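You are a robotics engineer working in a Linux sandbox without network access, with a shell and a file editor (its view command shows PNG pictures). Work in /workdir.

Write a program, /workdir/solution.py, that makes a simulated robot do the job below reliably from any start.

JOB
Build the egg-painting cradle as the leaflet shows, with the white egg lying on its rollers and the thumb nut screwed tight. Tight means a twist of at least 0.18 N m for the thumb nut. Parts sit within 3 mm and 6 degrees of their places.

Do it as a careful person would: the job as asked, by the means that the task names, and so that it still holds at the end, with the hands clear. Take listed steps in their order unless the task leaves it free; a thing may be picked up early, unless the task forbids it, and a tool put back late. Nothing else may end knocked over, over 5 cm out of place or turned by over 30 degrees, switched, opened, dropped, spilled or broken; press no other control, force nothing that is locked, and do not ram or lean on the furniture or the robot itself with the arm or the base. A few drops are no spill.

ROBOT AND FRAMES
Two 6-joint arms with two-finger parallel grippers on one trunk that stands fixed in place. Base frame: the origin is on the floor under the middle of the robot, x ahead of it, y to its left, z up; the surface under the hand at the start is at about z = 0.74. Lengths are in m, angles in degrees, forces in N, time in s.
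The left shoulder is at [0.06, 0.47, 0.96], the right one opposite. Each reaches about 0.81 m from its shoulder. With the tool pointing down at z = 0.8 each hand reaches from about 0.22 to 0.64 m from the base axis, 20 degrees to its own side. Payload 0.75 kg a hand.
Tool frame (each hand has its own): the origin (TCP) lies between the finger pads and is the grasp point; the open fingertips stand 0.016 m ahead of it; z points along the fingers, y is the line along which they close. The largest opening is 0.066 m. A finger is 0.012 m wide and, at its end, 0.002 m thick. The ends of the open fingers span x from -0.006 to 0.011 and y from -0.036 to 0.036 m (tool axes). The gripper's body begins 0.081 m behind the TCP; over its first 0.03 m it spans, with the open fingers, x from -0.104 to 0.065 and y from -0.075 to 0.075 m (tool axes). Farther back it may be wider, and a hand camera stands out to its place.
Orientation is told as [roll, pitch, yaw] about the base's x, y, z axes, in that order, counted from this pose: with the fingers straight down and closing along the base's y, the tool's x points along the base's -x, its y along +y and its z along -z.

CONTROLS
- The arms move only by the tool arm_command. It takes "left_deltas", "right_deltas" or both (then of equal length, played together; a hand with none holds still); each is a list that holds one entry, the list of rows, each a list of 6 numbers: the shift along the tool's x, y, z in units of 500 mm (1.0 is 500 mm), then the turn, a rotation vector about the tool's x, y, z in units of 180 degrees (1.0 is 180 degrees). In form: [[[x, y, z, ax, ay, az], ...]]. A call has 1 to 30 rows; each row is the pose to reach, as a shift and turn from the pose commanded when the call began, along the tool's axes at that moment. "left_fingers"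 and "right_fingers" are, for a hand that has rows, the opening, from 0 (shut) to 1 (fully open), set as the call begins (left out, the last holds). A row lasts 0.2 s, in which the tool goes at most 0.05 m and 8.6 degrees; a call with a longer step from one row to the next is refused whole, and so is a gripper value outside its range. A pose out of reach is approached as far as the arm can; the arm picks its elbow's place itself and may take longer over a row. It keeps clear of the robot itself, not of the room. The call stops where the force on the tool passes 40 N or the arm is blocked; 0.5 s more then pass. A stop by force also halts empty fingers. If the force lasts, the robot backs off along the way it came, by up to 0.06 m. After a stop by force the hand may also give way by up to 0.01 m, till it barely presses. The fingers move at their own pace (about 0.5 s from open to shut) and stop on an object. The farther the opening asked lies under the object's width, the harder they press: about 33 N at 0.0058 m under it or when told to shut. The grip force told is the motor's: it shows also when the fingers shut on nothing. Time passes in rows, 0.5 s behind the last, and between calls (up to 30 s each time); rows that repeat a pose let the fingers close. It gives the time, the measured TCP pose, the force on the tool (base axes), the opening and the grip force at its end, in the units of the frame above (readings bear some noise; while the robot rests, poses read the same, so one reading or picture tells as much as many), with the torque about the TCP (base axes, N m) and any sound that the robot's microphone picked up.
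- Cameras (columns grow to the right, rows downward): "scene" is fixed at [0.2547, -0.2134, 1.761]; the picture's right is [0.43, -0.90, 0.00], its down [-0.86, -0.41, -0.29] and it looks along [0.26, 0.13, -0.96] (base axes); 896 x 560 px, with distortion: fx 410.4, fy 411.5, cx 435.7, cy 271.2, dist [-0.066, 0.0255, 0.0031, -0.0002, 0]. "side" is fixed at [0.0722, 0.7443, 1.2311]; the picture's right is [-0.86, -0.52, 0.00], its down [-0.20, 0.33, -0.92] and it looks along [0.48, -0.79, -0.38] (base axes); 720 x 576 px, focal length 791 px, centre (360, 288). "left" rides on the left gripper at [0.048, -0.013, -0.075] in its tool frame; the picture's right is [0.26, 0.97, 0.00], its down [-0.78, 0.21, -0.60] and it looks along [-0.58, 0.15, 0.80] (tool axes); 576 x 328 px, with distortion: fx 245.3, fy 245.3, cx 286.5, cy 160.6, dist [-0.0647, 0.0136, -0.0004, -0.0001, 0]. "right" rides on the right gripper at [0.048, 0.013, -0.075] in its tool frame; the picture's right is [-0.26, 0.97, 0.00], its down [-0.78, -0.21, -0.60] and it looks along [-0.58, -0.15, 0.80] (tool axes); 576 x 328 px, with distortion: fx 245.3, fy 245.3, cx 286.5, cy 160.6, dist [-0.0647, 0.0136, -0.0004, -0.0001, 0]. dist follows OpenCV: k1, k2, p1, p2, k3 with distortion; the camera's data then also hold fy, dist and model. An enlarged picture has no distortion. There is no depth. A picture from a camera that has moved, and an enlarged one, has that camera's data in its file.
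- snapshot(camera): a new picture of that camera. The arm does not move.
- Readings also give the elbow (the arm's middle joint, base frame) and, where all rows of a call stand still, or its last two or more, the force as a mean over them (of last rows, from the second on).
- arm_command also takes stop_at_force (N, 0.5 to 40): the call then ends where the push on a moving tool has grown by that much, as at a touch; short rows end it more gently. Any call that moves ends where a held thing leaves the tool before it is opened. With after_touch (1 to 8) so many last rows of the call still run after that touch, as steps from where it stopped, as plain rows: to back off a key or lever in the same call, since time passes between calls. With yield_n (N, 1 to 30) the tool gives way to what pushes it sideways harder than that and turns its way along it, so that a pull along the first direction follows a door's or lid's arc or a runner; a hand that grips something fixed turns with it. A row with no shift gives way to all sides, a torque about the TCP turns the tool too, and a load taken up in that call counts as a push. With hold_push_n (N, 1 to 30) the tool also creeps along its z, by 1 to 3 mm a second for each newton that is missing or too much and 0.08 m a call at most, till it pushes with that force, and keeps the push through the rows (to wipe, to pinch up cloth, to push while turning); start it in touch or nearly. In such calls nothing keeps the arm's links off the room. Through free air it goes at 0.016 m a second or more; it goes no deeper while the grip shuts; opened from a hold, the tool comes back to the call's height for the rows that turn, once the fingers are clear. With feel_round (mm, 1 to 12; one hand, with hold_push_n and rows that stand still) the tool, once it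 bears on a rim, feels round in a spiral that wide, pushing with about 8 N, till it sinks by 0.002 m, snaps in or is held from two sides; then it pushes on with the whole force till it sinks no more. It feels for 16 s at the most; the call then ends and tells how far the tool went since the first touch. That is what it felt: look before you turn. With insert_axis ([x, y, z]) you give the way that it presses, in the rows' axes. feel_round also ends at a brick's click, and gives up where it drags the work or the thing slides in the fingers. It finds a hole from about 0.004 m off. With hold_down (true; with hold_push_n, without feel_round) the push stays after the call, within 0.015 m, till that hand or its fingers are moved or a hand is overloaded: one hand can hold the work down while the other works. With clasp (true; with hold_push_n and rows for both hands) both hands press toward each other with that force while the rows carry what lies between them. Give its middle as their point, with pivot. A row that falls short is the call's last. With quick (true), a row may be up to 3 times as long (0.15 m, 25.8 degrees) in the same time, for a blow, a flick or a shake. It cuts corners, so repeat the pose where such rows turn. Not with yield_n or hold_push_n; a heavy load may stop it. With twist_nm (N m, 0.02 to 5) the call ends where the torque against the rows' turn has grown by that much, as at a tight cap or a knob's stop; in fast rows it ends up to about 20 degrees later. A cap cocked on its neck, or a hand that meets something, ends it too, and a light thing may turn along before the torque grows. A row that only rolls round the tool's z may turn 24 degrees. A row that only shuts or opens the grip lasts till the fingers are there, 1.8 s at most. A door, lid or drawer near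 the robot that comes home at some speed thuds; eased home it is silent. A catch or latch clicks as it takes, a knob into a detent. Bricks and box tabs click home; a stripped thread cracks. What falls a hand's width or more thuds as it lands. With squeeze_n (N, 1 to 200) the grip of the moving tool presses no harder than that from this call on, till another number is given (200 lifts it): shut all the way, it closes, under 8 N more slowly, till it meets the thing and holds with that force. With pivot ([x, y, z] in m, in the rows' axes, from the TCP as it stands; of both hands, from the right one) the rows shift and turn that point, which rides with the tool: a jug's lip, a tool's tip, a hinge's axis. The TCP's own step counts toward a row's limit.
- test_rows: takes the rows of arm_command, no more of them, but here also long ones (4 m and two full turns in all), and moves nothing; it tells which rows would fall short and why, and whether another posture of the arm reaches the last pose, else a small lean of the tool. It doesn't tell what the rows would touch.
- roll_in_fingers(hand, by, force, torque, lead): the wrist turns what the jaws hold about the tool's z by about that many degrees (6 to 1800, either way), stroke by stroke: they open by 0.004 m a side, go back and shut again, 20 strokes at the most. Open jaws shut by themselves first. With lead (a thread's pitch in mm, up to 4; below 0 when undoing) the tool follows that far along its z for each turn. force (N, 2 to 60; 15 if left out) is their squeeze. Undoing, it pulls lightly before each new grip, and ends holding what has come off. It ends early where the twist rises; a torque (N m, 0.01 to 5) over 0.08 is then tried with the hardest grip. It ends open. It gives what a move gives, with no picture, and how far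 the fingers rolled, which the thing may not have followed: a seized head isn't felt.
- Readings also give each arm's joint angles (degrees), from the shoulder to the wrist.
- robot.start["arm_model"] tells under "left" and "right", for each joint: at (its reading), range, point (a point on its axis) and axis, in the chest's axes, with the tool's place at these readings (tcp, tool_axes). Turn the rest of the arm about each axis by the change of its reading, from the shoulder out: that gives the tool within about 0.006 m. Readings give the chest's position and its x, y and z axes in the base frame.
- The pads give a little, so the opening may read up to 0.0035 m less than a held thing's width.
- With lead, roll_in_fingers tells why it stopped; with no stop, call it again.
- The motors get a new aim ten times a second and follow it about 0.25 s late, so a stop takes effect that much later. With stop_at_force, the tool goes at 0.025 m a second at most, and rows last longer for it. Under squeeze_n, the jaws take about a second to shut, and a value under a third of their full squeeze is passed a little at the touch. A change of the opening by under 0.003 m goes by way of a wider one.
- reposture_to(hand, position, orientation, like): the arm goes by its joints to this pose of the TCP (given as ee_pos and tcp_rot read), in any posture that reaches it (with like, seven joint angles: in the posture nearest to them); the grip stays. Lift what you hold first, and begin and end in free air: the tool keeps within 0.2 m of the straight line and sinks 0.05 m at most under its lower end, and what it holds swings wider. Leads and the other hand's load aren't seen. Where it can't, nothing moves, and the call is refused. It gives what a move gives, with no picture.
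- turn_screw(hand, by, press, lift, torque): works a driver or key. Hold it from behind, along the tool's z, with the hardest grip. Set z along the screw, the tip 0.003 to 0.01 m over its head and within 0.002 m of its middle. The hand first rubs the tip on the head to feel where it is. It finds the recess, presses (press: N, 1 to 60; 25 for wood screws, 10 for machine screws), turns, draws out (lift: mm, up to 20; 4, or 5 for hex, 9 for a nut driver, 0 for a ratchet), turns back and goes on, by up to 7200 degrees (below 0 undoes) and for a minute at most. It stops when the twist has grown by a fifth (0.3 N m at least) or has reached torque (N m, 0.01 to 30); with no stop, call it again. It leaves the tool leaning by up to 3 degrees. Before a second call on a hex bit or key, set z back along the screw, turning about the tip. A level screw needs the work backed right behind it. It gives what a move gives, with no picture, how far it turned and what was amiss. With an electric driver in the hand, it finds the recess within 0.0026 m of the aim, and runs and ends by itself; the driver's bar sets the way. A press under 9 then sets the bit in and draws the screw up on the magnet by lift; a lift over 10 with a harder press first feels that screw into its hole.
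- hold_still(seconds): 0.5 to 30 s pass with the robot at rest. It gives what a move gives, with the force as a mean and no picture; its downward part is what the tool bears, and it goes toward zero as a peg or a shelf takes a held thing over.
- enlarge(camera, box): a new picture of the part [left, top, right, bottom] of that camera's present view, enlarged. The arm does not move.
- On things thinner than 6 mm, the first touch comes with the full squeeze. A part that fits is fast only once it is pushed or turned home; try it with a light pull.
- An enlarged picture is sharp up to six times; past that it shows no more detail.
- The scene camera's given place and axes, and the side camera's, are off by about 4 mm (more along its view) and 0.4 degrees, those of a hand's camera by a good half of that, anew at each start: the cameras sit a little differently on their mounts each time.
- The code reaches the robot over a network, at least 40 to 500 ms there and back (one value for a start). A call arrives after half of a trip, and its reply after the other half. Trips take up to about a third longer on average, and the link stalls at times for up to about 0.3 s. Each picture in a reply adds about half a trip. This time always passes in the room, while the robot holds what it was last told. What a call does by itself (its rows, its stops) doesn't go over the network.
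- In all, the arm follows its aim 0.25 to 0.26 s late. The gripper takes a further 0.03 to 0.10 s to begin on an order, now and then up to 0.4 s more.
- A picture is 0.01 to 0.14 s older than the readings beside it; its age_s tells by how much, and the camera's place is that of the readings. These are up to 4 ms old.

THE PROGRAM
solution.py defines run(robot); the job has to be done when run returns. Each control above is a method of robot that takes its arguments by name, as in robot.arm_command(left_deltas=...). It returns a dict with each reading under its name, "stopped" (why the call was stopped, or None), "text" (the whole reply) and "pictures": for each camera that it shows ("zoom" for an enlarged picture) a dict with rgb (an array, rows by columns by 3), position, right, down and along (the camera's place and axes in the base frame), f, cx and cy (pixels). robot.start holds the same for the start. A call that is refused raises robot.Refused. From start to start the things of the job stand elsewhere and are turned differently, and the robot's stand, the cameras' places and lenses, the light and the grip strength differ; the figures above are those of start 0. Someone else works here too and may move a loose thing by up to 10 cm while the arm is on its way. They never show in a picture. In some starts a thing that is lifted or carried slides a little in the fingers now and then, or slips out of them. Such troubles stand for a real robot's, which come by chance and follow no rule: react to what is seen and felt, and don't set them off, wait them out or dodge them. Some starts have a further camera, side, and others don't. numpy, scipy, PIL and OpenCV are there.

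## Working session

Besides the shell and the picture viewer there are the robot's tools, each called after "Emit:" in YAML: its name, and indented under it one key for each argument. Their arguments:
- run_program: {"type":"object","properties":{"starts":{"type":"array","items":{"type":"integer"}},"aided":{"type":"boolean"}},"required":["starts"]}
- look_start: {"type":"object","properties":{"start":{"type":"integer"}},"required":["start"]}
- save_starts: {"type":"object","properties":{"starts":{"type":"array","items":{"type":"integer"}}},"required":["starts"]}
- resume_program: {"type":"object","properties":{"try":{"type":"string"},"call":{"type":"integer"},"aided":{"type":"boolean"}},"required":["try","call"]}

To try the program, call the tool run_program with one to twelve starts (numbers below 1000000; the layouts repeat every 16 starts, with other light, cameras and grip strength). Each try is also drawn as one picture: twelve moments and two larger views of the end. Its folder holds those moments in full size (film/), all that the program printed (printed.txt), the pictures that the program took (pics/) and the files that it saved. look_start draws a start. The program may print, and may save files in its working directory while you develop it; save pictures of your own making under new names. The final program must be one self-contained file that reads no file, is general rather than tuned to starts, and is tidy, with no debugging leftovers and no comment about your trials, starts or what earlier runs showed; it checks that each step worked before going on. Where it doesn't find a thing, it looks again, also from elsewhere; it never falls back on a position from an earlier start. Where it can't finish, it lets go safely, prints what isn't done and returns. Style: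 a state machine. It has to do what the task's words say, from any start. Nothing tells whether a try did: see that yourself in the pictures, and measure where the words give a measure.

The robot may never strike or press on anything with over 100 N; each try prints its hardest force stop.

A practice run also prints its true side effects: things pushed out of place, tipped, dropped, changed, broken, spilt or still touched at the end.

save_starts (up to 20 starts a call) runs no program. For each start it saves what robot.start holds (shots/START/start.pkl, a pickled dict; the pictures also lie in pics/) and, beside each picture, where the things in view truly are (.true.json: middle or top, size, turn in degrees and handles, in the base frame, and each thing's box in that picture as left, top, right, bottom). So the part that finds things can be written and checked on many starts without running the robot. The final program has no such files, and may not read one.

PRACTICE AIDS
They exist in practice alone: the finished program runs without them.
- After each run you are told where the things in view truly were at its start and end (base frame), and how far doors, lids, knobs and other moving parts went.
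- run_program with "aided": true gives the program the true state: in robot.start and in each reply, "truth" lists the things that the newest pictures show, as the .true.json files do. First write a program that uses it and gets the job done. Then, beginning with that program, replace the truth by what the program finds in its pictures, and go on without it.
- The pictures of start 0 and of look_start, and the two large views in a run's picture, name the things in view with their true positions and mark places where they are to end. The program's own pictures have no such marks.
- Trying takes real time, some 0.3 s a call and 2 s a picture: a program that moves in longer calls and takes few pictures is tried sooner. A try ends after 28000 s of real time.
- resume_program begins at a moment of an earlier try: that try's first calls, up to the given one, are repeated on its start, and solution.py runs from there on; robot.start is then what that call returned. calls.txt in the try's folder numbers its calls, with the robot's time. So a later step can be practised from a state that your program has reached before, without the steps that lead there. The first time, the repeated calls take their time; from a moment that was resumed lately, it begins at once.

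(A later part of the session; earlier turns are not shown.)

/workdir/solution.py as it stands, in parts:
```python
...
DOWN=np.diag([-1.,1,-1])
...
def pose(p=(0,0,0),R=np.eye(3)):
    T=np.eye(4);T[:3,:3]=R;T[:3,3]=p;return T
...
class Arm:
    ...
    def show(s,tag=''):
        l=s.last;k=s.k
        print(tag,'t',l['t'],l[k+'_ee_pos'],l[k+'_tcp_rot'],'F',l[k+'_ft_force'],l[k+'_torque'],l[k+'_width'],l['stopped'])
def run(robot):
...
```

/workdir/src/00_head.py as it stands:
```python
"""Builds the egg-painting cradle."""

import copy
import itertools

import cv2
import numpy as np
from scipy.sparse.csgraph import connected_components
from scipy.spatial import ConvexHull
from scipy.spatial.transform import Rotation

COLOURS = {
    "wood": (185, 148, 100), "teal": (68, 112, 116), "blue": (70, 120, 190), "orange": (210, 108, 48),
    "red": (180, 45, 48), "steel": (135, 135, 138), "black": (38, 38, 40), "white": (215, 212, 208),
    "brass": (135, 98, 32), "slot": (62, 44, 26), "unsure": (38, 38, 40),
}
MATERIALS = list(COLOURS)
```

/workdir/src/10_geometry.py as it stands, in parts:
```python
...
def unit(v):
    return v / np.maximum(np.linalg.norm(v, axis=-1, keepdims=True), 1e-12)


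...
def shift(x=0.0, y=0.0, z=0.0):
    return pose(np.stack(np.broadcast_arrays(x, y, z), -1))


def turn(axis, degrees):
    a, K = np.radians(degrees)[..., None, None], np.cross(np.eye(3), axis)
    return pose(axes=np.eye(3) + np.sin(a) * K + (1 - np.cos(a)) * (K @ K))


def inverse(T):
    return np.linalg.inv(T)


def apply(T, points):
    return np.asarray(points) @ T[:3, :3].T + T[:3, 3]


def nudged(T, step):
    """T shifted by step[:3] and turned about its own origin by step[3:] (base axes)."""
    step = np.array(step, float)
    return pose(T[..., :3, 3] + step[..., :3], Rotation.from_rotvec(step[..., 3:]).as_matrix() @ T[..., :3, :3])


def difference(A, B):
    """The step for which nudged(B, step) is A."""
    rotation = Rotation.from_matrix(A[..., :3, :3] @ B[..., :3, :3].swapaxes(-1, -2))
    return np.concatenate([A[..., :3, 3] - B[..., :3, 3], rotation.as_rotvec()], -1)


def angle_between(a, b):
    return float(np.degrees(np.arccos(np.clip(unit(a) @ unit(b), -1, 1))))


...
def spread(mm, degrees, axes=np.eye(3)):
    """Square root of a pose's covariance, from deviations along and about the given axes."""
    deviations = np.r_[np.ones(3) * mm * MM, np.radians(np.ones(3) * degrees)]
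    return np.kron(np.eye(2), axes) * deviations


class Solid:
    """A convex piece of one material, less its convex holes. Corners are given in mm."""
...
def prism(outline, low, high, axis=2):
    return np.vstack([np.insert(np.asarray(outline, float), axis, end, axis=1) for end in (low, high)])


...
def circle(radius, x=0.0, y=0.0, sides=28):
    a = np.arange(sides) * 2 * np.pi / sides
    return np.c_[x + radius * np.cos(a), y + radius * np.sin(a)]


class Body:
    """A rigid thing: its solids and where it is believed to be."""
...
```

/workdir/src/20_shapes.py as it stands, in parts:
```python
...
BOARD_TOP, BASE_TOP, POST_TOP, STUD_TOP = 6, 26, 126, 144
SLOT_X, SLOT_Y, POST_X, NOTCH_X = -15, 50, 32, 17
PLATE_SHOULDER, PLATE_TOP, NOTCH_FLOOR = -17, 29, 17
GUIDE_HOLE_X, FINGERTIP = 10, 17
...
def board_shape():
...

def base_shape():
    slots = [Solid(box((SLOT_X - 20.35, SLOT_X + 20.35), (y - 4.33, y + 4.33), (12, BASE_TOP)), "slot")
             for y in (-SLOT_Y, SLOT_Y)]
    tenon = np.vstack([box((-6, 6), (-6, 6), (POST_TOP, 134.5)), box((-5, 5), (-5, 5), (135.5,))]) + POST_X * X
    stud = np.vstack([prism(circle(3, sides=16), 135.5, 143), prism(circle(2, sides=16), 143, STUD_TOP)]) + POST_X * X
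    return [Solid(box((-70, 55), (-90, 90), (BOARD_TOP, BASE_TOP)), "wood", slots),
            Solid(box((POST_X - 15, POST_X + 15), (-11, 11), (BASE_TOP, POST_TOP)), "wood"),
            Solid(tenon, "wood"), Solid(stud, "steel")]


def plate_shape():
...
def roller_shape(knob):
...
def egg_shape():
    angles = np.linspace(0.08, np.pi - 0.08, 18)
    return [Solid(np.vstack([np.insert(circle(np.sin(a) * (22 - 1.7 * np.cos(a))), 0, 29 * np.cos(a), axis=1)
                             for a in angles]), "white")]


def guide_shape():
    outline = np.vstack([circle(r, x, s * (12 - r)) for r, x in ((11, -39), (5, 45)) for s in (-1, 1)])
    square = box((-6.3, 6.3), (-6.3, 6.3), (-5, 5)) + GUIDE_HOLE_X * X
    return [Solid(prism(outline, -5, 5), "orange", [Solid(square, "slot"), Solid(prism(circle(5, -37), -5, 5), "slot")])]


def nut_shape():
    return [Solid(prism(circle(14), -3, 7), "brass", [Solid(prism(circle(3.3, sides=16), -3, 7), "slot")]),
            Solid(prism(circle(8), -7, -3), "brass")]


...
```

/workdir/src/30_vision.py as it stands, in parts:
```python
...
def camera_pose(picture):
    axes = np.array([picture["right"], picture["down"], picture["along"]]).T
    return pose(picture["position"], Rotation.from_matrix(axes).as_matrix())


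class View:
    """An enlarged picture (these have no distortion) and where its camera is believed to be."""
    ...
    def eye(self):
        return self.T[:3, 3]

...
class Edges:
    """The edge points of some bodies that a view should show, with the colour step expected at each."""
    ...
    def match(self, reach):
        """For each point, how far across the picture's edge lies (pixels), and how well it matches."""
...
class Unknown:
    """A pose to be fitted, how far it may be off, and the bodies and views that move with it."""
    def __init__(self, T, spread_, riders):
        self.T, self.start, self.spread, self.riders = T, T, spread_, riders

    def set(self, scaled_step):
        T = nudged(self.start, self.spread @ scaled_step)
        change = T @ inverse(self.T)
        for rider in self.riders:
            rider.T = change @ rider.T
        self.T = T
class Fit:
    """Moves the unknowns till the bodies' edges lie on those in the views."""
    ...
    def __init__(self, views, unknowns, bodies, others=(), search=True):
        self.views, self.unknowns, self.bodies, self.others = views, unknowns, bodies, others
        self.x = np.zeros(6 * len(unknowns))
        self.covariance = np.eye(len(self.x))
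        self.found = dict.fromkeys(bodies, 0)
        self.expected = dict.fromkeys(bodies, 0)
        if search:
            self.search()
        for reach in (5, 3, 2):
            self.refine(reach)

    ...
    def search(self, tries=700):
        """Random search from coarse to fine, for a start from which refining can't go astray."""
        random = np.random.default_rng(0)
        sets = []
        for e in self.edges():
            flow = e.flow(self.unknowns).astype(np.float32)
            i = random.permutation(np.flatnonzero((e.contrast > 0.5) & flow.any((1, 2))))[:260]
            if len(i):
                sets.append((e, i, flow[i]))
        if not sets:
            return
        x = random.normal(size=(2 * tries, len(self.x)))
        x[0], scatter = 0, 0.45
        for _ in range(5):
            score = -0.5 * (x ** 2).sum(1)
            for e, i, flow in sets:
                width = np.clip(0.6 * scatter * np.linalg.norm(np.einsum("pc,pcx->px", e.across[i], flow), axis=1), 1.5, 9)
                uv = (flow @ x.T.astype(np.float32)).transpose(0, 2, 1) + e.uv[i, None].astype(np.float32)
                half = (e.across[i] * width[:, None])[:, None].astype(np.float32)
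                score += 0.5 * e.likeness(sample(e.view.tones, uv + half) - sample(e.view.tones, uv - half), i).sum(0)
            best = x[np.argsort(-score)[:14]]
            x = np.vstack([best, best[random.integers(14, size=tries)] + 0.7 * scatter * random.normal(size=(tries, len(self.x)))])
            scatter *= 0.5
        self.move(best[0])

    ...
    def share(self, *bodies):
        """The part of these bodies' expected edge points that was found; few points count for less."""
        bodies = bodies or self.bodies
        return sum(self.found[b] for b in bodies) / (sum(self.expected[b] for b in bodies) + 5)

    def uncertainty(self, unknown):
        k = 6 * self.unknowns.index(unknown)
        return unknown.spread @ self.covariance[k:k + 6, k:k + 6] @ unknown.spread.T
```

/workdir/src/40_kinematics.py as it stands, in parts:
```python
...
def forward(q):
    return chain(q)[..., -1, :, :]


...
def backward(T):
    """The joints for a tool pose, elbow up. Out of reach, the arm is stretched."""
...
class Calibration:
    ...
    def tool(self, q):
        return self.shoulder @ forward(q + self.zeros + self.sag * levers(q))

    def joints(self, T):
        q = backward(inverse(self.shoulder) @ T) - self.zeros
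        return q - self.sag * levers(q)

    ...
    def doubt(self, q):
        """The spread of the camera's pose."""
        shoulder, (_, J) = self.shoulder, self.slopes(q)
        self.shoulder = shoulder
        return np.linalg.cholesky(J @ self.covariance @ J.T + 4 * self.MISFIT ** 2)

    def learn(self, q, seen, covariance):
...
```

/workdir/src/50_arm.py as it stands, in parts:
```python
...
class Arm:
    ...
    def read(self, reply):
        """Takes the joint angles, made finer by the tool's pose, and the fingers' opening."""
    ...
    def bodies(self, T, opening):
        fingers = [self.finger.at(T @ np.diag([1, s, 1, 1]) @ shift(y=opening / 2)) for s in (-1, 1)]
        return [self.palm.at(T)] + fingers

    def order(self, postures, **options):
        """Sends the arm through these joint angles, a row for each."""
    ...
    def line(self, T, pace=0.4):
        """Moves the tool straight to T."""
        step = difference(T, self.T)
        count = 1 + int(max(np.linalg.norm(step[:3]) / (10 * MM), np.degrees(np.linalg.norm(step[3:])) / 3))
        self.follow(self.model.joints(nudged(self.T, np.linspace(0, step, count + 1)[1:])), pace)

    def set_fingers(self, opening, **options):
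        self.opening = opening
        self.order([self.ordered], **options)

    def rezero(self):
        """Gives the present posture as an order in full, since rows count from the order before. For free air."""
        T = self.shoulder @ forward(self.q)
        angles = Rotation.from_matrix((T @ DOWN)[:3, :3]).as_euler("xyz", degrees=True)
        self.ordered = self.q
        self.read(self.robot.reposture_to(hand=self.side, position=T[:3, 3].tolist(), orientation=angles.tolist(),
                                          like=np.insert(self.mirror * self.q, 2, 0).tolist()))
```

```bash
cd /workdir && python3 - <<'E'
s=open('src/30_vision.py').read()
s=s.replace('''        self.T, self.start, self.spread, self.riders = T, T, spread_, riders

    def set(self, scaled_step):
        T = nudged(self.start, self.spread @ scaled_step)
''','''        self.T, self.start, self.spread, self.riders = T, T, spread_, riders
        self.x = np.zeros(6)

    def set(self, scaled_step):
        self.x = scaled_step
        T = nudged(self.start, self.spread @ scaled_step)
''')
s=s.replace("self.x = np.zeros(6 * len(unknowns))","self.x = np.concatenate([unknown.x for unknown in unknowns])")
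s=s.replace("score = -0.5 * (x ** 2).sum(1)","score = -0.5 * ((x + self.x) ** 2).sum(1)")
open('src/30_vision.py','w').write(s)
E
cat > src/55_parts.py <<'E'
# ---------------------------------------------------------------- the parts, and how they can be gripped

Grip = collections.namedtuple("Grip", "T width cost")


def grips(point, width, depth, tilts, yaw=0, cost=0.0):
    """Tool poses in a part's axes: leaning by each tilt, with the fingertips depth mm beyond the point."""
    above = shift(*np.multiply(point, MM)) @ turn(Z, yaw)
    back = shift(-2.5 * MM, 0, (depth - FINGERTIP) * MM)
    return [Grip(above @ turn(Y, -tilt) @ DOWN @ turn(Z, flip) @ back, width * MM, cost)
            for tilt in tilts for flip in (0, 180)]


class Part(Body):
    """A loose part with its seat on the base, its grips, and the turns that leave it alike."""

    def __init__(self, name, solids, seat, grips_, alike, axis=None):
        super().__init__(name, solids)
        self.seat, self.grips, self.axis = seat, grips_, axis
        self.alike = alike if axis is None else (alike[:, None] @ turn(axis, np.arange(0, 360, 10))).reshape(-1, 4, 4)


def kit():
    """The parts in the leaflet's order."""
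    tilts = range(-75, 76, 5)
    one_way, either_way = turn(Z, [0]), turn(Z, [0, 180])

    def seat(x, y, z, yaw=0):
        return shift(x * MM, y * MM, z * MM) @ turn(Z, yaw)

    def plate(name, y):
        return Part(name, plate_shape(), seat(SLOT_X, y, BASE_TOP - PLATE_SHOULDER), grips((0, 0, 6), 8, 12, tilts), either_way)

    def roller(name, x, knob):
        holds = [g for along in (-32, 0, 32) for g in grips((along, 0, 0), 6, 7, tilts[1::2], cost=abs(along) / 100)]
        return Part(name, roller_shape(knob), seat(x, 0, 63, -90), holds, one_way if knob else either_way, X)

    return [plate("right plate", -SLOT_Y), plate("left plate", SLOT_Y),
            roller("plain roller", SLOT_X + NOTCH_X, False), roller("drive roller", SLOT_X - NOTCH_X, True),
            Part("egg", egg_shape(), seat(SLOT_X, 0, 89.3, -90), grips((0, 0, 0), 44, 8, tilts[1::2]), either_way, X),
            Part("pen guide", guide_shape(), seat(POST_X - GUIDE_HOLE_X, 0, POST_TOP + 5),
                 [g for x in (10, -5, -20) for g in grips((x, 0, 2), 24, 3, tilts, cost=(10 - x) / 30)], turn(X, [0, 180])),
            Part("thumb nut", nut_shape(), seat(POST_X, 0, POST_TOP + 17), grips((0, 0, 2), 28, 5, tilts[15:]), one_way, Z)]
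E
cat > src/60_bench.py <<'E'
# ---------------------------------------------------------------- what is where

TABLE = 0.74


class Bench:
    """The things on the table, and the looks that keep their places up to date."""

    def __init__(self, robot, arms):
        self.robot, self.arms = robot, arms
        self.scene = camera_pose(robot.start["pictures"]["scene"])
        self.table = Body("table", [Solid(box((0, 1200), (-1000, 1000), (-300, 0)), "wood")], shift(z=TABLE))
        self.board, self.base = Body("board", board_shape()), Body("base", base_shape())
        self.leaflet = Body("leaflet", leaflet_shape())
        self.known, self.seated = [], []

    def obstacles(self, *but):
        return [b for b in (self.table, self.board, self.base, self.leaflet, *self.known) if b not in but]

    def hands(self):
        return [body for arm in self.arms for body in arm.bodies(arm.T, arm.width)]

    def enlarge(self, camera, T, point=None, radius=0.0):
        """An enlarged picture of a ball about the point, or of the whole view. None if the point is out of view."""
        lens = self.robot.start["pictures"][camera]
        size = np.array(lens["rgb"].shape[1::-1])
        low, high = 0 * size, size
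        if point is not None:
            p = apply(inverse(T), point)
            slope = p[:2] / max(p[2], 1e-3)
            uv = lens["f"] * slope * (1 + lens.get("dist", [0])[0] * min(slope @ slope, 1.5)) + [lens["cx"], lens["cy"]]
            if (uv < 0).any() or (uv > size).any():
                return None
            half = np.clip(lens["f"] * radius / p[2], size[1] / 12, size[1] / 2)
            low = np.clip(uv - half, 0, size - 2 * half)
            high = low + 2 * half
        return self.robot.enlarge(camera=camera, box=[int(v) for v in (*low, *high)])["pictures"]["zoom"]

    def scene_views(self, point=None, radius=0.0):
        picture = self.enlarge("scene", self.scene, point, radius)
        return [View(picture, self.scene)] if picture else []

    def look(self, arm, part=None, doubt=None, held=False, focus=None, radius=45 * MM):
        """Fits the hand, the base and perhaps a part to new pictures from the hand and from above."""
        picture = self.enlarge(arm.side, None)
        q = backward(inverse(arm.shoulder) @ camera_pose(picture) @ inverse(arm.lens))
        arm.q = q
        camera = arm.T @ arm.model.camera
        wide, near, above = View(picture, camera), [], []
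        if part:
            focus = part.position if focus is None else focus
            close = self.enlarge(arm.side, camera, focus, radius)
            near = [View(close, camera @ inverse(camera_pose(picture)) @ camera_pose(close))] if close else []
            above = self.scene_views(focus, 2 * radius)
        hand = Unknown(camera, 1.3 * arm.model.doubt(q), [wide, *near] + [part] * held)
        base = Unknown(self.base.T, spread((1.5, 1.5, 0), (0, 0, 1)), [self.base] + [p for p in self.seated if p is not part])
        fixed = [self.board, *base.riders]
        others = self.obstacles(self.table, part, *fixed) + self.hands()
        unknowns = [hand, base, Unknown(self.scene, spread(0.1, 0.005), above)]
        Fit([wide, *above], [hand, base], fixed, others + [part] * bool(part))
        if part:
            unknowns.append(Unknown(part.T, doubt, [part]))
            Fit(near + above, unknowns[-1:], [part], others + fixed)
        fit = Fit([wide, *near, *above], unknowns, fixed + [part] * bool(part), others, search=False)
        arm.model.learn(q, wide.T, fit.uncertainty(hand))
        return fit
E
python3 - <<'E'
s=open('/workdir/src/20_shapes.py').read()
s=s.replace('def base_shape():','''def leaflet_shape():
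    """Its origin is the middle of its foot."""
    return [Solid(prism([(0, 0), (135, 265), (193, 0)], -210, 210, axis=1), "unsure")]


def base_shape():''')
open('/workdir/src/20_shapes.py','w').write(s)
s=open('/workdir/src/00_head.py').read().replace('import copy','import collections\nimport copy')
open('/workdir/src/00_head.py','w').write(s)
E
cat > src/70_planning.py <<'E'
# ---------------------------------------------------------------- choosing grips and paths

Plan = collections.namedtuple("Plan", "cost arm grip pick place")
HOVER = 30 * MM


def strain(q):
    """The cost of a posture: it grows near a stretched elbow, a straight wrist and the joints' ends."""
    _, shoulder, elbow, forearm, pitch, roll = np.moveaxis(q, -1, 0)
    room = np.stack([(elbow - 23) / 20, (150 - elbow) / 20, (68 - shoulder) / 6, (pitch - 14) / 20, (120 - pitch) / 15,
                     (150 - np.abs(forearm)) / 40, (168 - np.abs(roll)) / 20])
    return np.where(room.min(0) > 0, 2 * (np.clip(1 - room, 0, 1) ** 2).sum(0), np.inf)


def drawn_back(T, distance):
    """The tool's pose moved as steeply upward as it can go without a finger nearing what lies between them."""
    way = unit(Z - T[2, 1] * T[:3, 1] - 0.3 * T[:3, 2])
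    return shift(*(distance * way)) @ T


def wide_for(width):
    return min(width + 14 * MM, FULL_OPENING)


class Planner:
    def __init__(self, bench):
        self.bench = bench

    def tightness(self, arm, T, opening, obstacles):
        """The cost of the open hand's nearness to things at T and on the way to it."""
        hands = [b for d in (0, 12 * MM, HOVER) for b in arm.bodies(drawn_back(T, d), opening)]
        tips = gap(hands[1:3], obstacles, 3 * MM)
        rest = gap(hands[:1] + hands[3:], obstacles, 10 * MM) if tips > 0.7 * MM else 0
        return (1 - tips / (3 * MM)) ** 2 + 3 * (1 - rest / (10 * MM)) ** 2 if rest > 2 * MM else np.inf

    def best_pose(self, arm, poses, costs, opening, obstacles, bound):
        best = bound, None
        for k in np.argsort(costs):
            if costs[k] >= best[0]:
                break
            cost = costs[k] + self.tightness(arm, poses[k], opening, obstacles)
            if cost < best[0]:
                best = cost, poses[k]
        return best

    def hand_poses(self, arm, part, T):
        """For each grip and each alike turn of the part at T: the tool's pose and its cost before obstacles."""
        poses = T @ part.alike @ np.array([grip.T for grip in part.grips])[:, None]
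        costs = np.full(poses.shape[:2], np.inf)
        corners = np.vstack([solid.corners for solid in arm.palm.solids])
        clear = (poses[..., 2, 2] < -0.15) & ((poses[..., 2, :3] @ corners.T).min(-1) + poses[..., 2, 3] > TABLE + 2 * MM)
        if clear.any():
            costs[clear] = strain(arm.model.joints(poses[clear]))
        return poses, costs + (1 + poses[..., 2, 2]) + 1.5 * poses[..., 2, 1] ** 2

    def transfer(self, part, start, end, arms, bound=12.0):
        """The cheapest way to take the part from start to end in one grip, or None."""
        obstacles, best = self.bench.obstacles(part), None
        for arm in arms:
            (picks, pick_costs), (places, place_costs) = (self.hand_poses(arm, part, T) for T in (start, end))
            least = pick_costs.min(1) + place_costs.min(1) + [grip.cost for grip in part.grips]
            for k in np.argsort(least):
                if least[k] >= bound - 0.1:
                    break
                grip, opening = part.grips[k], wide_for(part.grips[k].width)
                second, place = self.best_pose(arm, places[k], place_costs[k], grip.width + 8 * MM, obstacles,
                                               bound - grip.cost - pick_costs[k].min())
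                if place is not None:
                    first, pick = self.best_pose(arm, picks[k], pick_costs[k], opening, obstacles, bound - grip.cost - second)
                    if pick is not None:
                        bound = first + second + grip.cost
                        best = Plan(bound, arm, grip, pick, place)
        return best

    def path(self, arm, goal, held=None):
        """Joint angles that lead to the goal in an arch high enough to clear the things on the table."""
        obstacles, hold = self.bench.obstacles(held), held and inverse(arm.T) @ held.T

        def room(q):
            T = arm.model.tool(q)
            return gap(arm.bodies(T, max(arm.opening, arm.width)) + ([held.at(T @ hold)] if held else []), obstacles, 25 * MM)

        start, best = arm.q, (-np.inf, None)
        count = 3 + int(np.abs((goal - start) / [2, 2, 3, 7, 7, 12]).max())
        for rise in (0, 3, 6, 10, 15, 22):
            path = np.linspace(start, goal, count) - rise * np.eye(6)[1]
            least = min(map(room, path[1:-1]))
            best = max(best, (least, [*path, goal]), key=lambda option: option[0])
            if least > 20 * MM:
                break
        return best[1]
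E
cat > dev/build.py <<'E'
"""python3 dev/build.py [extra.py ...]: src + extras -> solution.py"""
import glob,sys
fs=sorted(glob.glob('/workdir/src/*.py'))+sys.argv[1:]
open('/workdir/solution.py','w').write('\n\n'.join(open(f).read() for f in fs))
E
cat > dev/fake.py <<'E'
exec(open('/workdir/dev/lib.py').read())
class FakeRobot:
    def __init__(s,i): s.start=pickle.load(open(f'/workdir/shots/{i}/start.pkl','rb'))
def alltruth(i):
    th={}
    for f in glob.glob(f'/workdir/shots/{i}/pics/*.true.json'):
        for o in json.load(open(f))['things']: th[o['name']+str(o['centre'])]=o
    return list(th.values())
exec(open('/workdir/dev/truthinit.py').read())
E
cat > dev/truthinit.py <<'E'
def truth_pose(o):
    n=o['name'];T=pose(o['centre'])@turn(Z,o['yaw']+(0 if 'roller' in n or 'egg' in n else 90))
    if n=='project board': T[2,3]=0.74
    if n=='cradle base': T=T@shift(0.0075);T[2,3]=0.74
    if n=='drive roller': T=T@shift(-0.0075)
    return T
def truthinit(bench,parts,things):
    P={p.name:p for p in parts}; P['wooden egg']=P['egg']; pl=[parts[0],parts[1]]
    for o in sorted(things,key=lambda o:o['centre'][1]):
        n=o['name']
        if n=='cradle base': bench.base.T=truth_pose(o); bench.base.T[:2,3]=bench.base.T[:2,3].round(2); bench.board.T=bench.base.T; bench.leaflet.T=bench.base.T@shift(0.165)
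        p=pl.pop(0) if n=='bearing plate' else P.get(n)
        if p: p.T=truth_pose(o); bench.known.append(p)
E
cat > /tmp/t2.py <<'E'
exec(open('/workdir/dev/fake.py').read())
for i in range(16):
    r=FakeRobot(i); arms=[Arm(r,s) for s in('left','right')]; b=Bench(r,arms); parts=kit(); truthinit(b,parts,alltruth(i)); P=Planner(b)
    out=[];t=time.time()
    for p in parts:
        if p not in b.known: out.append('?');continue
        pl=P.transfer(p,p.T,b.base.T@p.seat,arms)
        f=lambda T:'%d%s'%(angle_between(T[:3,2],-Z),'^' if T[2,0]>0 else 'v')
        out.append('%s %.1f %s %s'%(pl.arm.side[0],pl.cost,f(pl.pick),f(pl.place)) if pl else 'NONE')
        p.T=b.base.T@p.seat
    print(i,' | '.join(o.ljust(13) for o in out),round(time.time()-t,1))
E
export OPENBLAS_NUM_THREADS=1; python3 /tmp/t2.py
```

```text
0 l 1.8 50^ 50^ | l 0.0 10v 10v | r 0.9 22^ 35^ | r 0.4 19v 27v | l 0.7 0^ 30^  | r 2.5 55v 55v | r 0.8 45v 45v 1.2
1 l 1.8 50^ 50^ | l 0.0 10v 10v | r 1.0 10v 41v | r 0.4 29^ 31^ | l 0.7 0^ 30^  | r 2.5 55v 55v | l 0.4 30v 29v 1.1
2 l 0.3 29v 29v | l 0.0 4^ 4^   | r 0.7 9v 31v  | r 0.1 19^ 19^ | l 0.7 0v 29v  | r 1.2 50v 50v | r 0.5 35^ 35^ 1.0
3 l 0.3 29v 29v | l 0.0 4^ 4^   | r 0.7 9v 31v  | r 0.1 19^ 19^ | l 0.7 0v 29v  | r 1.2 50v 50v | r 0.5 35^ 35^ 0.9
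4 l 1.8 50^ 50^ | l 0.0 10v 10v | r 0.9 22^ 35^ | r 0.4 29^ 31^ | l 0.7 0^ 30^  | r 2.5 55v 55v | r 0.8 45v 45v 0.9
5 NONE          | l 0.3 29^ 29^ | r 0.6 0^ 29^  | r 0.7 14v 14v | l 1.0 22v 35v | r 0.1 14v 14v | r 0.1 14v 14v 0.9
6 NONE          | l 0.3 29^ 29^ | r 0.6 0^ 29^  | r 0.1 0v 9v   | r 0.9 9v 31v  | r 0.1 14v 14v | r 0.1 14v 14v 0.9
7 l 1.8 55v 55v | l 0.0 10v 10v | NONE          | l 0.1 9^ 14^  | l 0.7 0^ 30^  | r 2.5 55v 55v | r 0.6 45v 45v 0.7
8 NONE          | l 0.0 9^ 9^   | r 0.6 0^ 29^  | r 0.1 9v 14v  | l 0.9 10v 31v | r 0.8 25^ 25^ | r 0.3 25v 25v 0.6
9 l 0.3 29v 29v | l 0.0 4^ 4^   | r 0.7 9v 31v  | r 0.1 19^ 19^ | l 0.7 0v 29v  | r 1.2 50v 50v | l 0.2 19v 19v 0.9
10 l 0.3 29v 29v | l 0.0 4^ 4^   | r 0.7 9v 31v  | r 0.1 19^ 19^ | l 0.7 0v 29v  | r 1.2 50v 50v | l 0.2 19v 19v 0.8
11 NONE          | l 1.7 50^ 50^ | r 0.6 0^ 29^  | r 0.1 0v 9v   | l 1.1 29v 41v | r 0.9 25^ 25^ | r 0.3 25v 25v 0.6
12 NONE          | l 1.0 39^ 39^ | r 0.8 19^ 35^ | r 0.4 19^ 27^ | r 0.9 9^ 31^  | r 2.2 50v 50v | r 0.8 45^ 45^ 0.7
13 l 1.8 55v 55v | l 0.0 10v 10v | r 0.8 19^ 35^ | l 0.1 9^ 14^  | l 1.0 19^ 30^ | r 2.5 55v 55v | l 0.4 29v 29v 1.0
14 NONE          | l 0.0 9^ 9^   | r 0.7 0^ 29^  | l 0.1 19v 19v | l 0.7 0v 29v  | r 0.8 25^ 25^ | r 0.3 25v 25v 1.5
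15 NONE          | l 0.2 24^ 24^ | r 0.7 0v 29v  | r 0.1 9^ 14^  | r 0.7 0v 30v  | r 1.1 45v 45v | r 0.6 35^ 35^ 1.5
```

```bash
cd /workdir && cat >> src/70_planning.py <<'E'

    def outlooks(self, arm, point, count):
        """Postures, as unlike as can be, from which the hand's camera sees the point from well above the things."""
        bearing, tilt, roll = np.array(list(itertools.product(range(-90, 91, 30), (15, 35, 50), range(0, 360, 45)))).T
        cameras = pose(point) @ turn(Z, bearing) @ turn(Y, 180 - tilt) @ turn(Z, roll) @ shift(z=-0.3) @ turn(X, -10)
        poses = cameras @ inverse(arm.model.camera)
        joints = arm.model.joints(poses)
        easy = (strain(joints) < 0.3) & (np.abs(joints[:, 3]) < 75) & (poses[:, 2, 2] < -0.5)
        air = self.bench.obstacles() + [self.bench.table.at(shift(z=TABLE + 0.08))]
        joints = np.array([q for q, T in zip(joints[easy], poses[easy])
                           if gap(arm.bodies(T, FULL_OPENING), air, 35 * MM) >= 35 * MM])
        if not len(joints):
            return []
        chosen = [joints[np.abs(joints[:, 3:] - [0, 70, 0]).sum(1).argmin()]]
        while len(chosen) < count:
            apart = np.linalg.norm((joints - np.array(chosen)[:, None]) * [2, 2, 2, 1.5, 2, 1], axis=2).min(0)
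            chosen.append(joints[apart.argmax()])
        return chosen[:1] + sorted(chosen[1:], key=lambda q: q[5])
E
cat > dev/hooks.py <<'E'
# ---- development hooks
import pickle, time, os
np.set_printoptions(precision=2, suppress=True, linewidth=200)
class Rec:
    def __init__(s, robot):
        s.r, s.start, s.Refused, s.n, s.log, s.t = robot, robot.start, robot.Refused, 0, [], 0
        s.truth = {}
    def __getattr__(s, name):
        if name.startswith('__'): raise AttributeError(name)
        def call(**kw):
            r = getattr(s.r, name)(**kw); s.n += 1; s.t = r.get('t', s.t)
            s.log.append((s.n, name, kw, {k: v for k, v in r.items() if k != 'pictures'}))
            if r.get('truth'): s.truth = r['truth']
            if r.get('stopped'): LOG('STOPPED', r['stopped'])
            for k in r:
                if 'sound' in k or 'heard' in k: LOG('SOUND', k, r[k])
            return r
        return call
    def __reduce__(s): return (getrec, ())
def getrec(): return REC
REC = None
_logf = open('log.txt', 'w')
def LOG(*a):
    print(REC.n, '%.0f' % REC.t, *a, file=_logf, flush=True)
def dd(A, B):
    d = difference(A, B); return np.r_[d[:3] * 1e3, np.degrees(d[3:])]
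def draw(view, bodies, others=()):
    k = 400 / view.rgb.shape[0]
    im = cv2.resize(np.clip(view.rgb[:, :, ::-1], 0, 255).astype(np.uint8), None, fx=k, fy=k, interpolation=cv2.INTER_CUBIC)
    e = Edges(view, bodies, others)
    if len(e.uv):
        o, l = e.match(3)
        for uv, a, b, c in zip(e.uv, o, l, e.contrast):
            col = (0, 255, 0) if b > 0.2 and abs(a) < 1 else ((0, 0, 255) if c > 0.5 else (255, 0, 255))
            cv2.circle(im, tuple(int(v) for v in ((uv + .5) * k - .5) * 16), 10, col, -1, cv2.LINE_AA, 4)
    return im
LOOKS = []
def savefit(fit, tag=''):
    LOOKS.append((REC.n, tag, [(v.number, v.T) for v in fit.views], [(b.name, b.T) for b in fit.bodies], [(b.name, b.T) for b in fit.others]))
_vinit = View.__init__
def vinit(self, picture, T): _vinit(self, picture, T); self.number = picture.setdefault('number', REC.n)
View.__init__ = vinit
_look = Bench.look
def look(self, arm, part=None, *a, **kw):
    B, P, T = self.base.T, part and part.T, arm.T
    fit = _look(self, arm, part, *a, **kw)
    LOG('look', arm.side, 'hand', dd(arm.T, T), 'board %.2f base %.2f' % (fit.share(self.board), fit.share(self.base)), dd(self.base.T, B)[[0, 1, 5]],
        *([part.name, '%.2f' % fit.share(part), dd(part.T, P)] if part else []))
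    savefit(fit, arm.side)
    return fit
Bench.look = look
MOVES = []
_follow = Arm.follow
def follow(self, path, *a, **kw):
    q0 = self.q
    _follow(self, path, *a, **kw)
    MOVES.append((REC.n, self.side, q0, np.array(path), self.q, self.ordered, self.reply.get(self.side + '_ft_force'), self.reply.get(self.side + '_torque')))
    LOG('move', self.side, 'dq', self.q - path[-1], 'err', dd(forward(self.q), forward(path[-1]))[:3], 'F', self.reply[self.side + '_ft_force'], 'w %.1f' % (self.width * 1e3))
Arm.follow = follow
def dump():
    pickle.dump((REC.log, LOOKS, MOVES), open('log.pkl', 'wb'))
def truth_of(name, near):
    c = [o for o in REC.truth if name in o['name']]
    return min(c, key=lambda o: np.linalg.norm(np.array(o['centre']) - near)) if c else None
def state_of(bench, parts):
    return dict(scene=bench.scene, board=bench.board.T, base=bench.base.T, leaflet=bench.leaflet.T, parts=[p.T for p in parts],
                known=[parts.index(p) for p in bench.known], seated=[parts.index(p) for p in bench.seated],
                arms=[dict(ordered=a.ordered, opening=a.opening, lens=a.lens, model=dict(vars(a.model)), q=a.q, width=a.width) for a in bench.arms])
def checkpoint(bench, parts, tag=''):
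    if not os.path.exists('start.pkl'): pickle.dump(REC.start, open('start.pkl', 'wb'))
    pickle.dump(state_of(bench, parts), open('state%d.pkl' % REC.n, 'wb')); LOG('CHECKPOINT', tag)
def restore(bench, parts, s):
    bench.scene, bench.board.T, bench.base.T, bench.leaflet.T = s['scene'], s['board'], s['base'], s['leaflet']
    for p, T in zip(parts, s['parts']): p.T = T
    bench.known[:] = [parts[i] for i in s['known']]; bench.seated[:] = [parts[i] for i in s['seated']]
    for a, d in zip(bench.arms, s['arms']):
        d = dict(d); vars(a.model).update(d.pop('model')); vars(a).update(d)
E
cat > dev/exp_common.py <<'E'
def setup(robot, sides):
    global REC
    REC = robot = Rec(robot)
    arms = [Arm(robot, s) for s in ('left', 'right')]
    bench = Bench(robot, arms); parts = kit(); P = Planner(bench)
    truthinit(bench, parts, robot.start['truth'])
    for a in arms:
        a.follow([a.parked]); a.rezero()
    views = [v for y in (-0.19, 0, 0.19) for v in bench.scene_views(apply(bench.board.T, [0, y, 0.01]), 0.16)]
    u = Unknown(bench.scene, spread(5, 0.5), views)
    f = Fit(views, [u], [bench.board, bench.base], bench.known + [bench.leaflet]); LOG('scene', dd(u.T, bench.scene), f.share()); savefit(f)
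    bench.scene = u.T
    for a in arms:
        if a.side in sides:
            for q in P.outlooks(a, apply(bench.board.T, [-0.03, -0.1 * a.sign, 0]), 7):
                a.follow(P.path(a, q)); bench.look(a)
            a.follow(P.path(a, a.parked))
    checkpoint(bench, parts)
    return arms, bench, parts, P
def settle(arm, T, n=3, tol=0.7):
    for k in range(n):
        arm.line(T)
        if np.linalg.norm(dd(arm.T, T)[:3]) < tol: break
def pick(bench, P, part, end, arms):
    plan = P.transfer(part, part.T, end, arms); arm = plan.arm
    LOG('plan', part.name, plan.cost, arm.side, arm.model.joints(plan.pick), arm.model.joints(plan.place))
    hold = inverse(part.T) @ plan.pick
    arm.opening = wide_for(plan.grip.width)
    arm.follow(P.path(arm, arm.model.joints(drawn_back(plan.pick, HOVER))))
    bench.look(arm, part, spread(2, 3))
    T = part.T @ hold
    arm.line(drawn_back(T, 4 * MM)); settle(arm, T)
    arm.set_fingers(0); LOG('grip', arm.width, arm.reply[arm.side + '_grip_force'], dd(arm.T, T))
    held = inverse(arm.T) @ part.T
    arm.line(shift(z=HOVER) @ arm.T); part.T = arm.T @ held
    bench.look(arm, part, spread(2, 3), held=True)
    return plan, plan.place @ inverse(hold)
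def carry(bench, P, arm, part, goal):
    held = inverse(arm.T) @ part.T
    arm.follow(P.path(arm, arm.model.joints(goal @ inverse(held)), part), 0.8); part.T = arm.T @ held
def bring(arm, part, goal, n=1, tol=0.5):
    held = inverse(arm.T) @ part.T
    settle(arm, goal @ inverse(held), n, tol); part.T = arm.T @ held
def sidepic(bench, point, r=0.05):
    if 'side' in REC.start['pictures']: bench.enlarge('side', camera_pose(REC.start['pictures']['side']), point, r); LOG('sidepic')
def run(robot):
    try: main(robot)
    finally: dump()
E
cat > dev/exp.py <<'E'
def main(robot):
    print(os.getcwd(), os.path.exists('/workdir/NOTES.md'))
    arms, bench, parts, P = setup(robot, ['left'])
    part = parts[1]
    plan, goal = pick(bench, P, part, bench.base.T @ part.seat, arms[:1]); arm = plan.arm
    seat = inverse(bench.base.T) @ goal
    G = lambda h: shift(z=h * MM) @ bench.base.T @ seat
    carry(bench, P, arm, part, G(35))
    sidepic(bench, part.position)
    def see():
        bench.look(arm, part, spread(1, 1.5), held=True); LOG('off', dd(part.T, G(0)), truth_of('plate', part.position))
    see()
    bring(arm, part, G(18), 3); see(); sidepic(bench, part.position); checkpoint(bench, parts)
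    for h in (15, 13, 11, 9, 6, 3, 0, -3):
        bring(arm, part, G(h)); LOG('at', h, dd(part.T, G(0)))
    see(); sidepic(bench, part.position)
    arm.set_fingers(16 * MM); arm.line(drawn_back(arm.T, HOVER))
    bench.look(arm, part, spread(2, 3)); LOG('off', dd(part.T, G(0)), truth_of('plate', part.position))
E
cat > dev/b.sh <<'E'
cd /workdir; python3 dev/build.py dev/hooks.py dev/truthinit.py dev/exp_common.py dev/exp.py
E
sh dev/b.sh; python3 -c "import ast;ast.parse(open('/workdir/solution.py').read())"
```

```text
(no output)
```

Emit:
run_program:
  starts: [0,8]
  aided: true

```text
start 0: the program ran to its end; ended at 129 s after 71 calls; force stops 0; side effects: none; picture: runs/011_start0/film.png
truly, at the start (base frame, m): bearing plate middle [0.59, 0.245, 0.777], turned -90.0 degrees; bearing plate middle [0.59, 0.185, 0.777], turned -90.0 degrees; plain roller middle [0.625, -0.16, 0.763], turned -90.0 degrees; drive roller middle [0.578, -0.286, 0.751], turned -171.0 degrees; wooden egg middle [0.508, 0.274, 0.768], turned -43.0 degrees; pen guide middle [0.485, -0.13, 0.751], turned -90.0 degrees; thumb nut middle [0.361, -0.219, 0.747], turned -100.0 degrees; cradle base middle [0.533, 0.03, 0.815], turned -90.0 degrees; project board middle [0.54, 0.03, 0.754], turned -90.0 degrees
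truly, at the end (base frame, m): bearing plate middle [0.527, 0.079, 0.784], turned -89.0 degrees; bearing plate middle [0.59, 0.185, 0.777], turned -90.0 degrees; plain roller middle [0.625, -0.16, 0.763], turned -90.0 degrees; drive roller middle [0.578, -0.286, 0.751], turned -171.0 degrees; wooden egg middle [0.508, 0.274, 0.768], turned -43.0 degrees; pen guide middle [0.485, -0.13, 0.751], turned -90.0 degrees; thumb nut middle [0.361, -0.219, 0.747], turned -100.0 degrees; cradle base middle [0.534, 0.029, 0.815], turned -90.0 degrees; project board middle [0.54, 0.03, 0.754], turned -90.0 degrees; egg cradle leaflet middle [0.804, -0.046, 0.873], turned -85.0 degrees
/workdir/runs/011_start0 True

start 8: the program ran to its end; ended at 164 s after 69 calls; force stops 0; side effects: none; picture: runs/011_start8/film.png
truly, at the start (base frame, m): bearing plate middle [0.54, 0.195, 0.777], turned -90.0 degrees; bearing plate middle [0.54, 0.135, 0.777], turned -90.0 degrees; plain roller middle [0.575, -0.21, 0.763], turned -90.0 degrees; drive roller middle [0.523, -0.218, 0.763], turned -90.0 degrees; wooden egg middle [0.605, 0.252, 0.768], turned 163.0 degrees; pen guide middle [0.435, -0.18, 0.751], turned -90.0 degrees; thumb nut middle [0.625, -0.344, 0.747], turned -176.0 degrees; cradle base middle [0.483, -0.02, 0.815], turned -90.0 degrees; project board middle [0.49, -0.02, 0.754], turned -90.0 degrees
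truly, at the end (base frame, m): bearing plate middle [0.481, 0.027, 0.795], turned -90.0 degrees; bearing plate middle [0.539, 0.135, 0.777], turned -90.0 degrees; plain roller middle [0.575, -0.21, 0.763], turned -90.0 degrees; drive roller middle [0.523, -0.217, 0.763], turned -90.0 degrees; wooden egg middle [0.604, 0.252, 0.768], turned 163.0 degrees; pen guide middle [0.435, -0.18, 0.751], turned -90.0 degrees; thumb nut middle [0.625, -0.344, 0.747], turned -176.0 degrees; cradle base middle [0.482, -0.02, 0.815], turned -90.0 degrees; project board middle [0.49, -0.02, 0.754], turned -90.0 degrees; egg cradle leaflet middle [0.73, -0.099, 0.873], turned -92.0 degrees
/workdir/runs/011_start8 True
```

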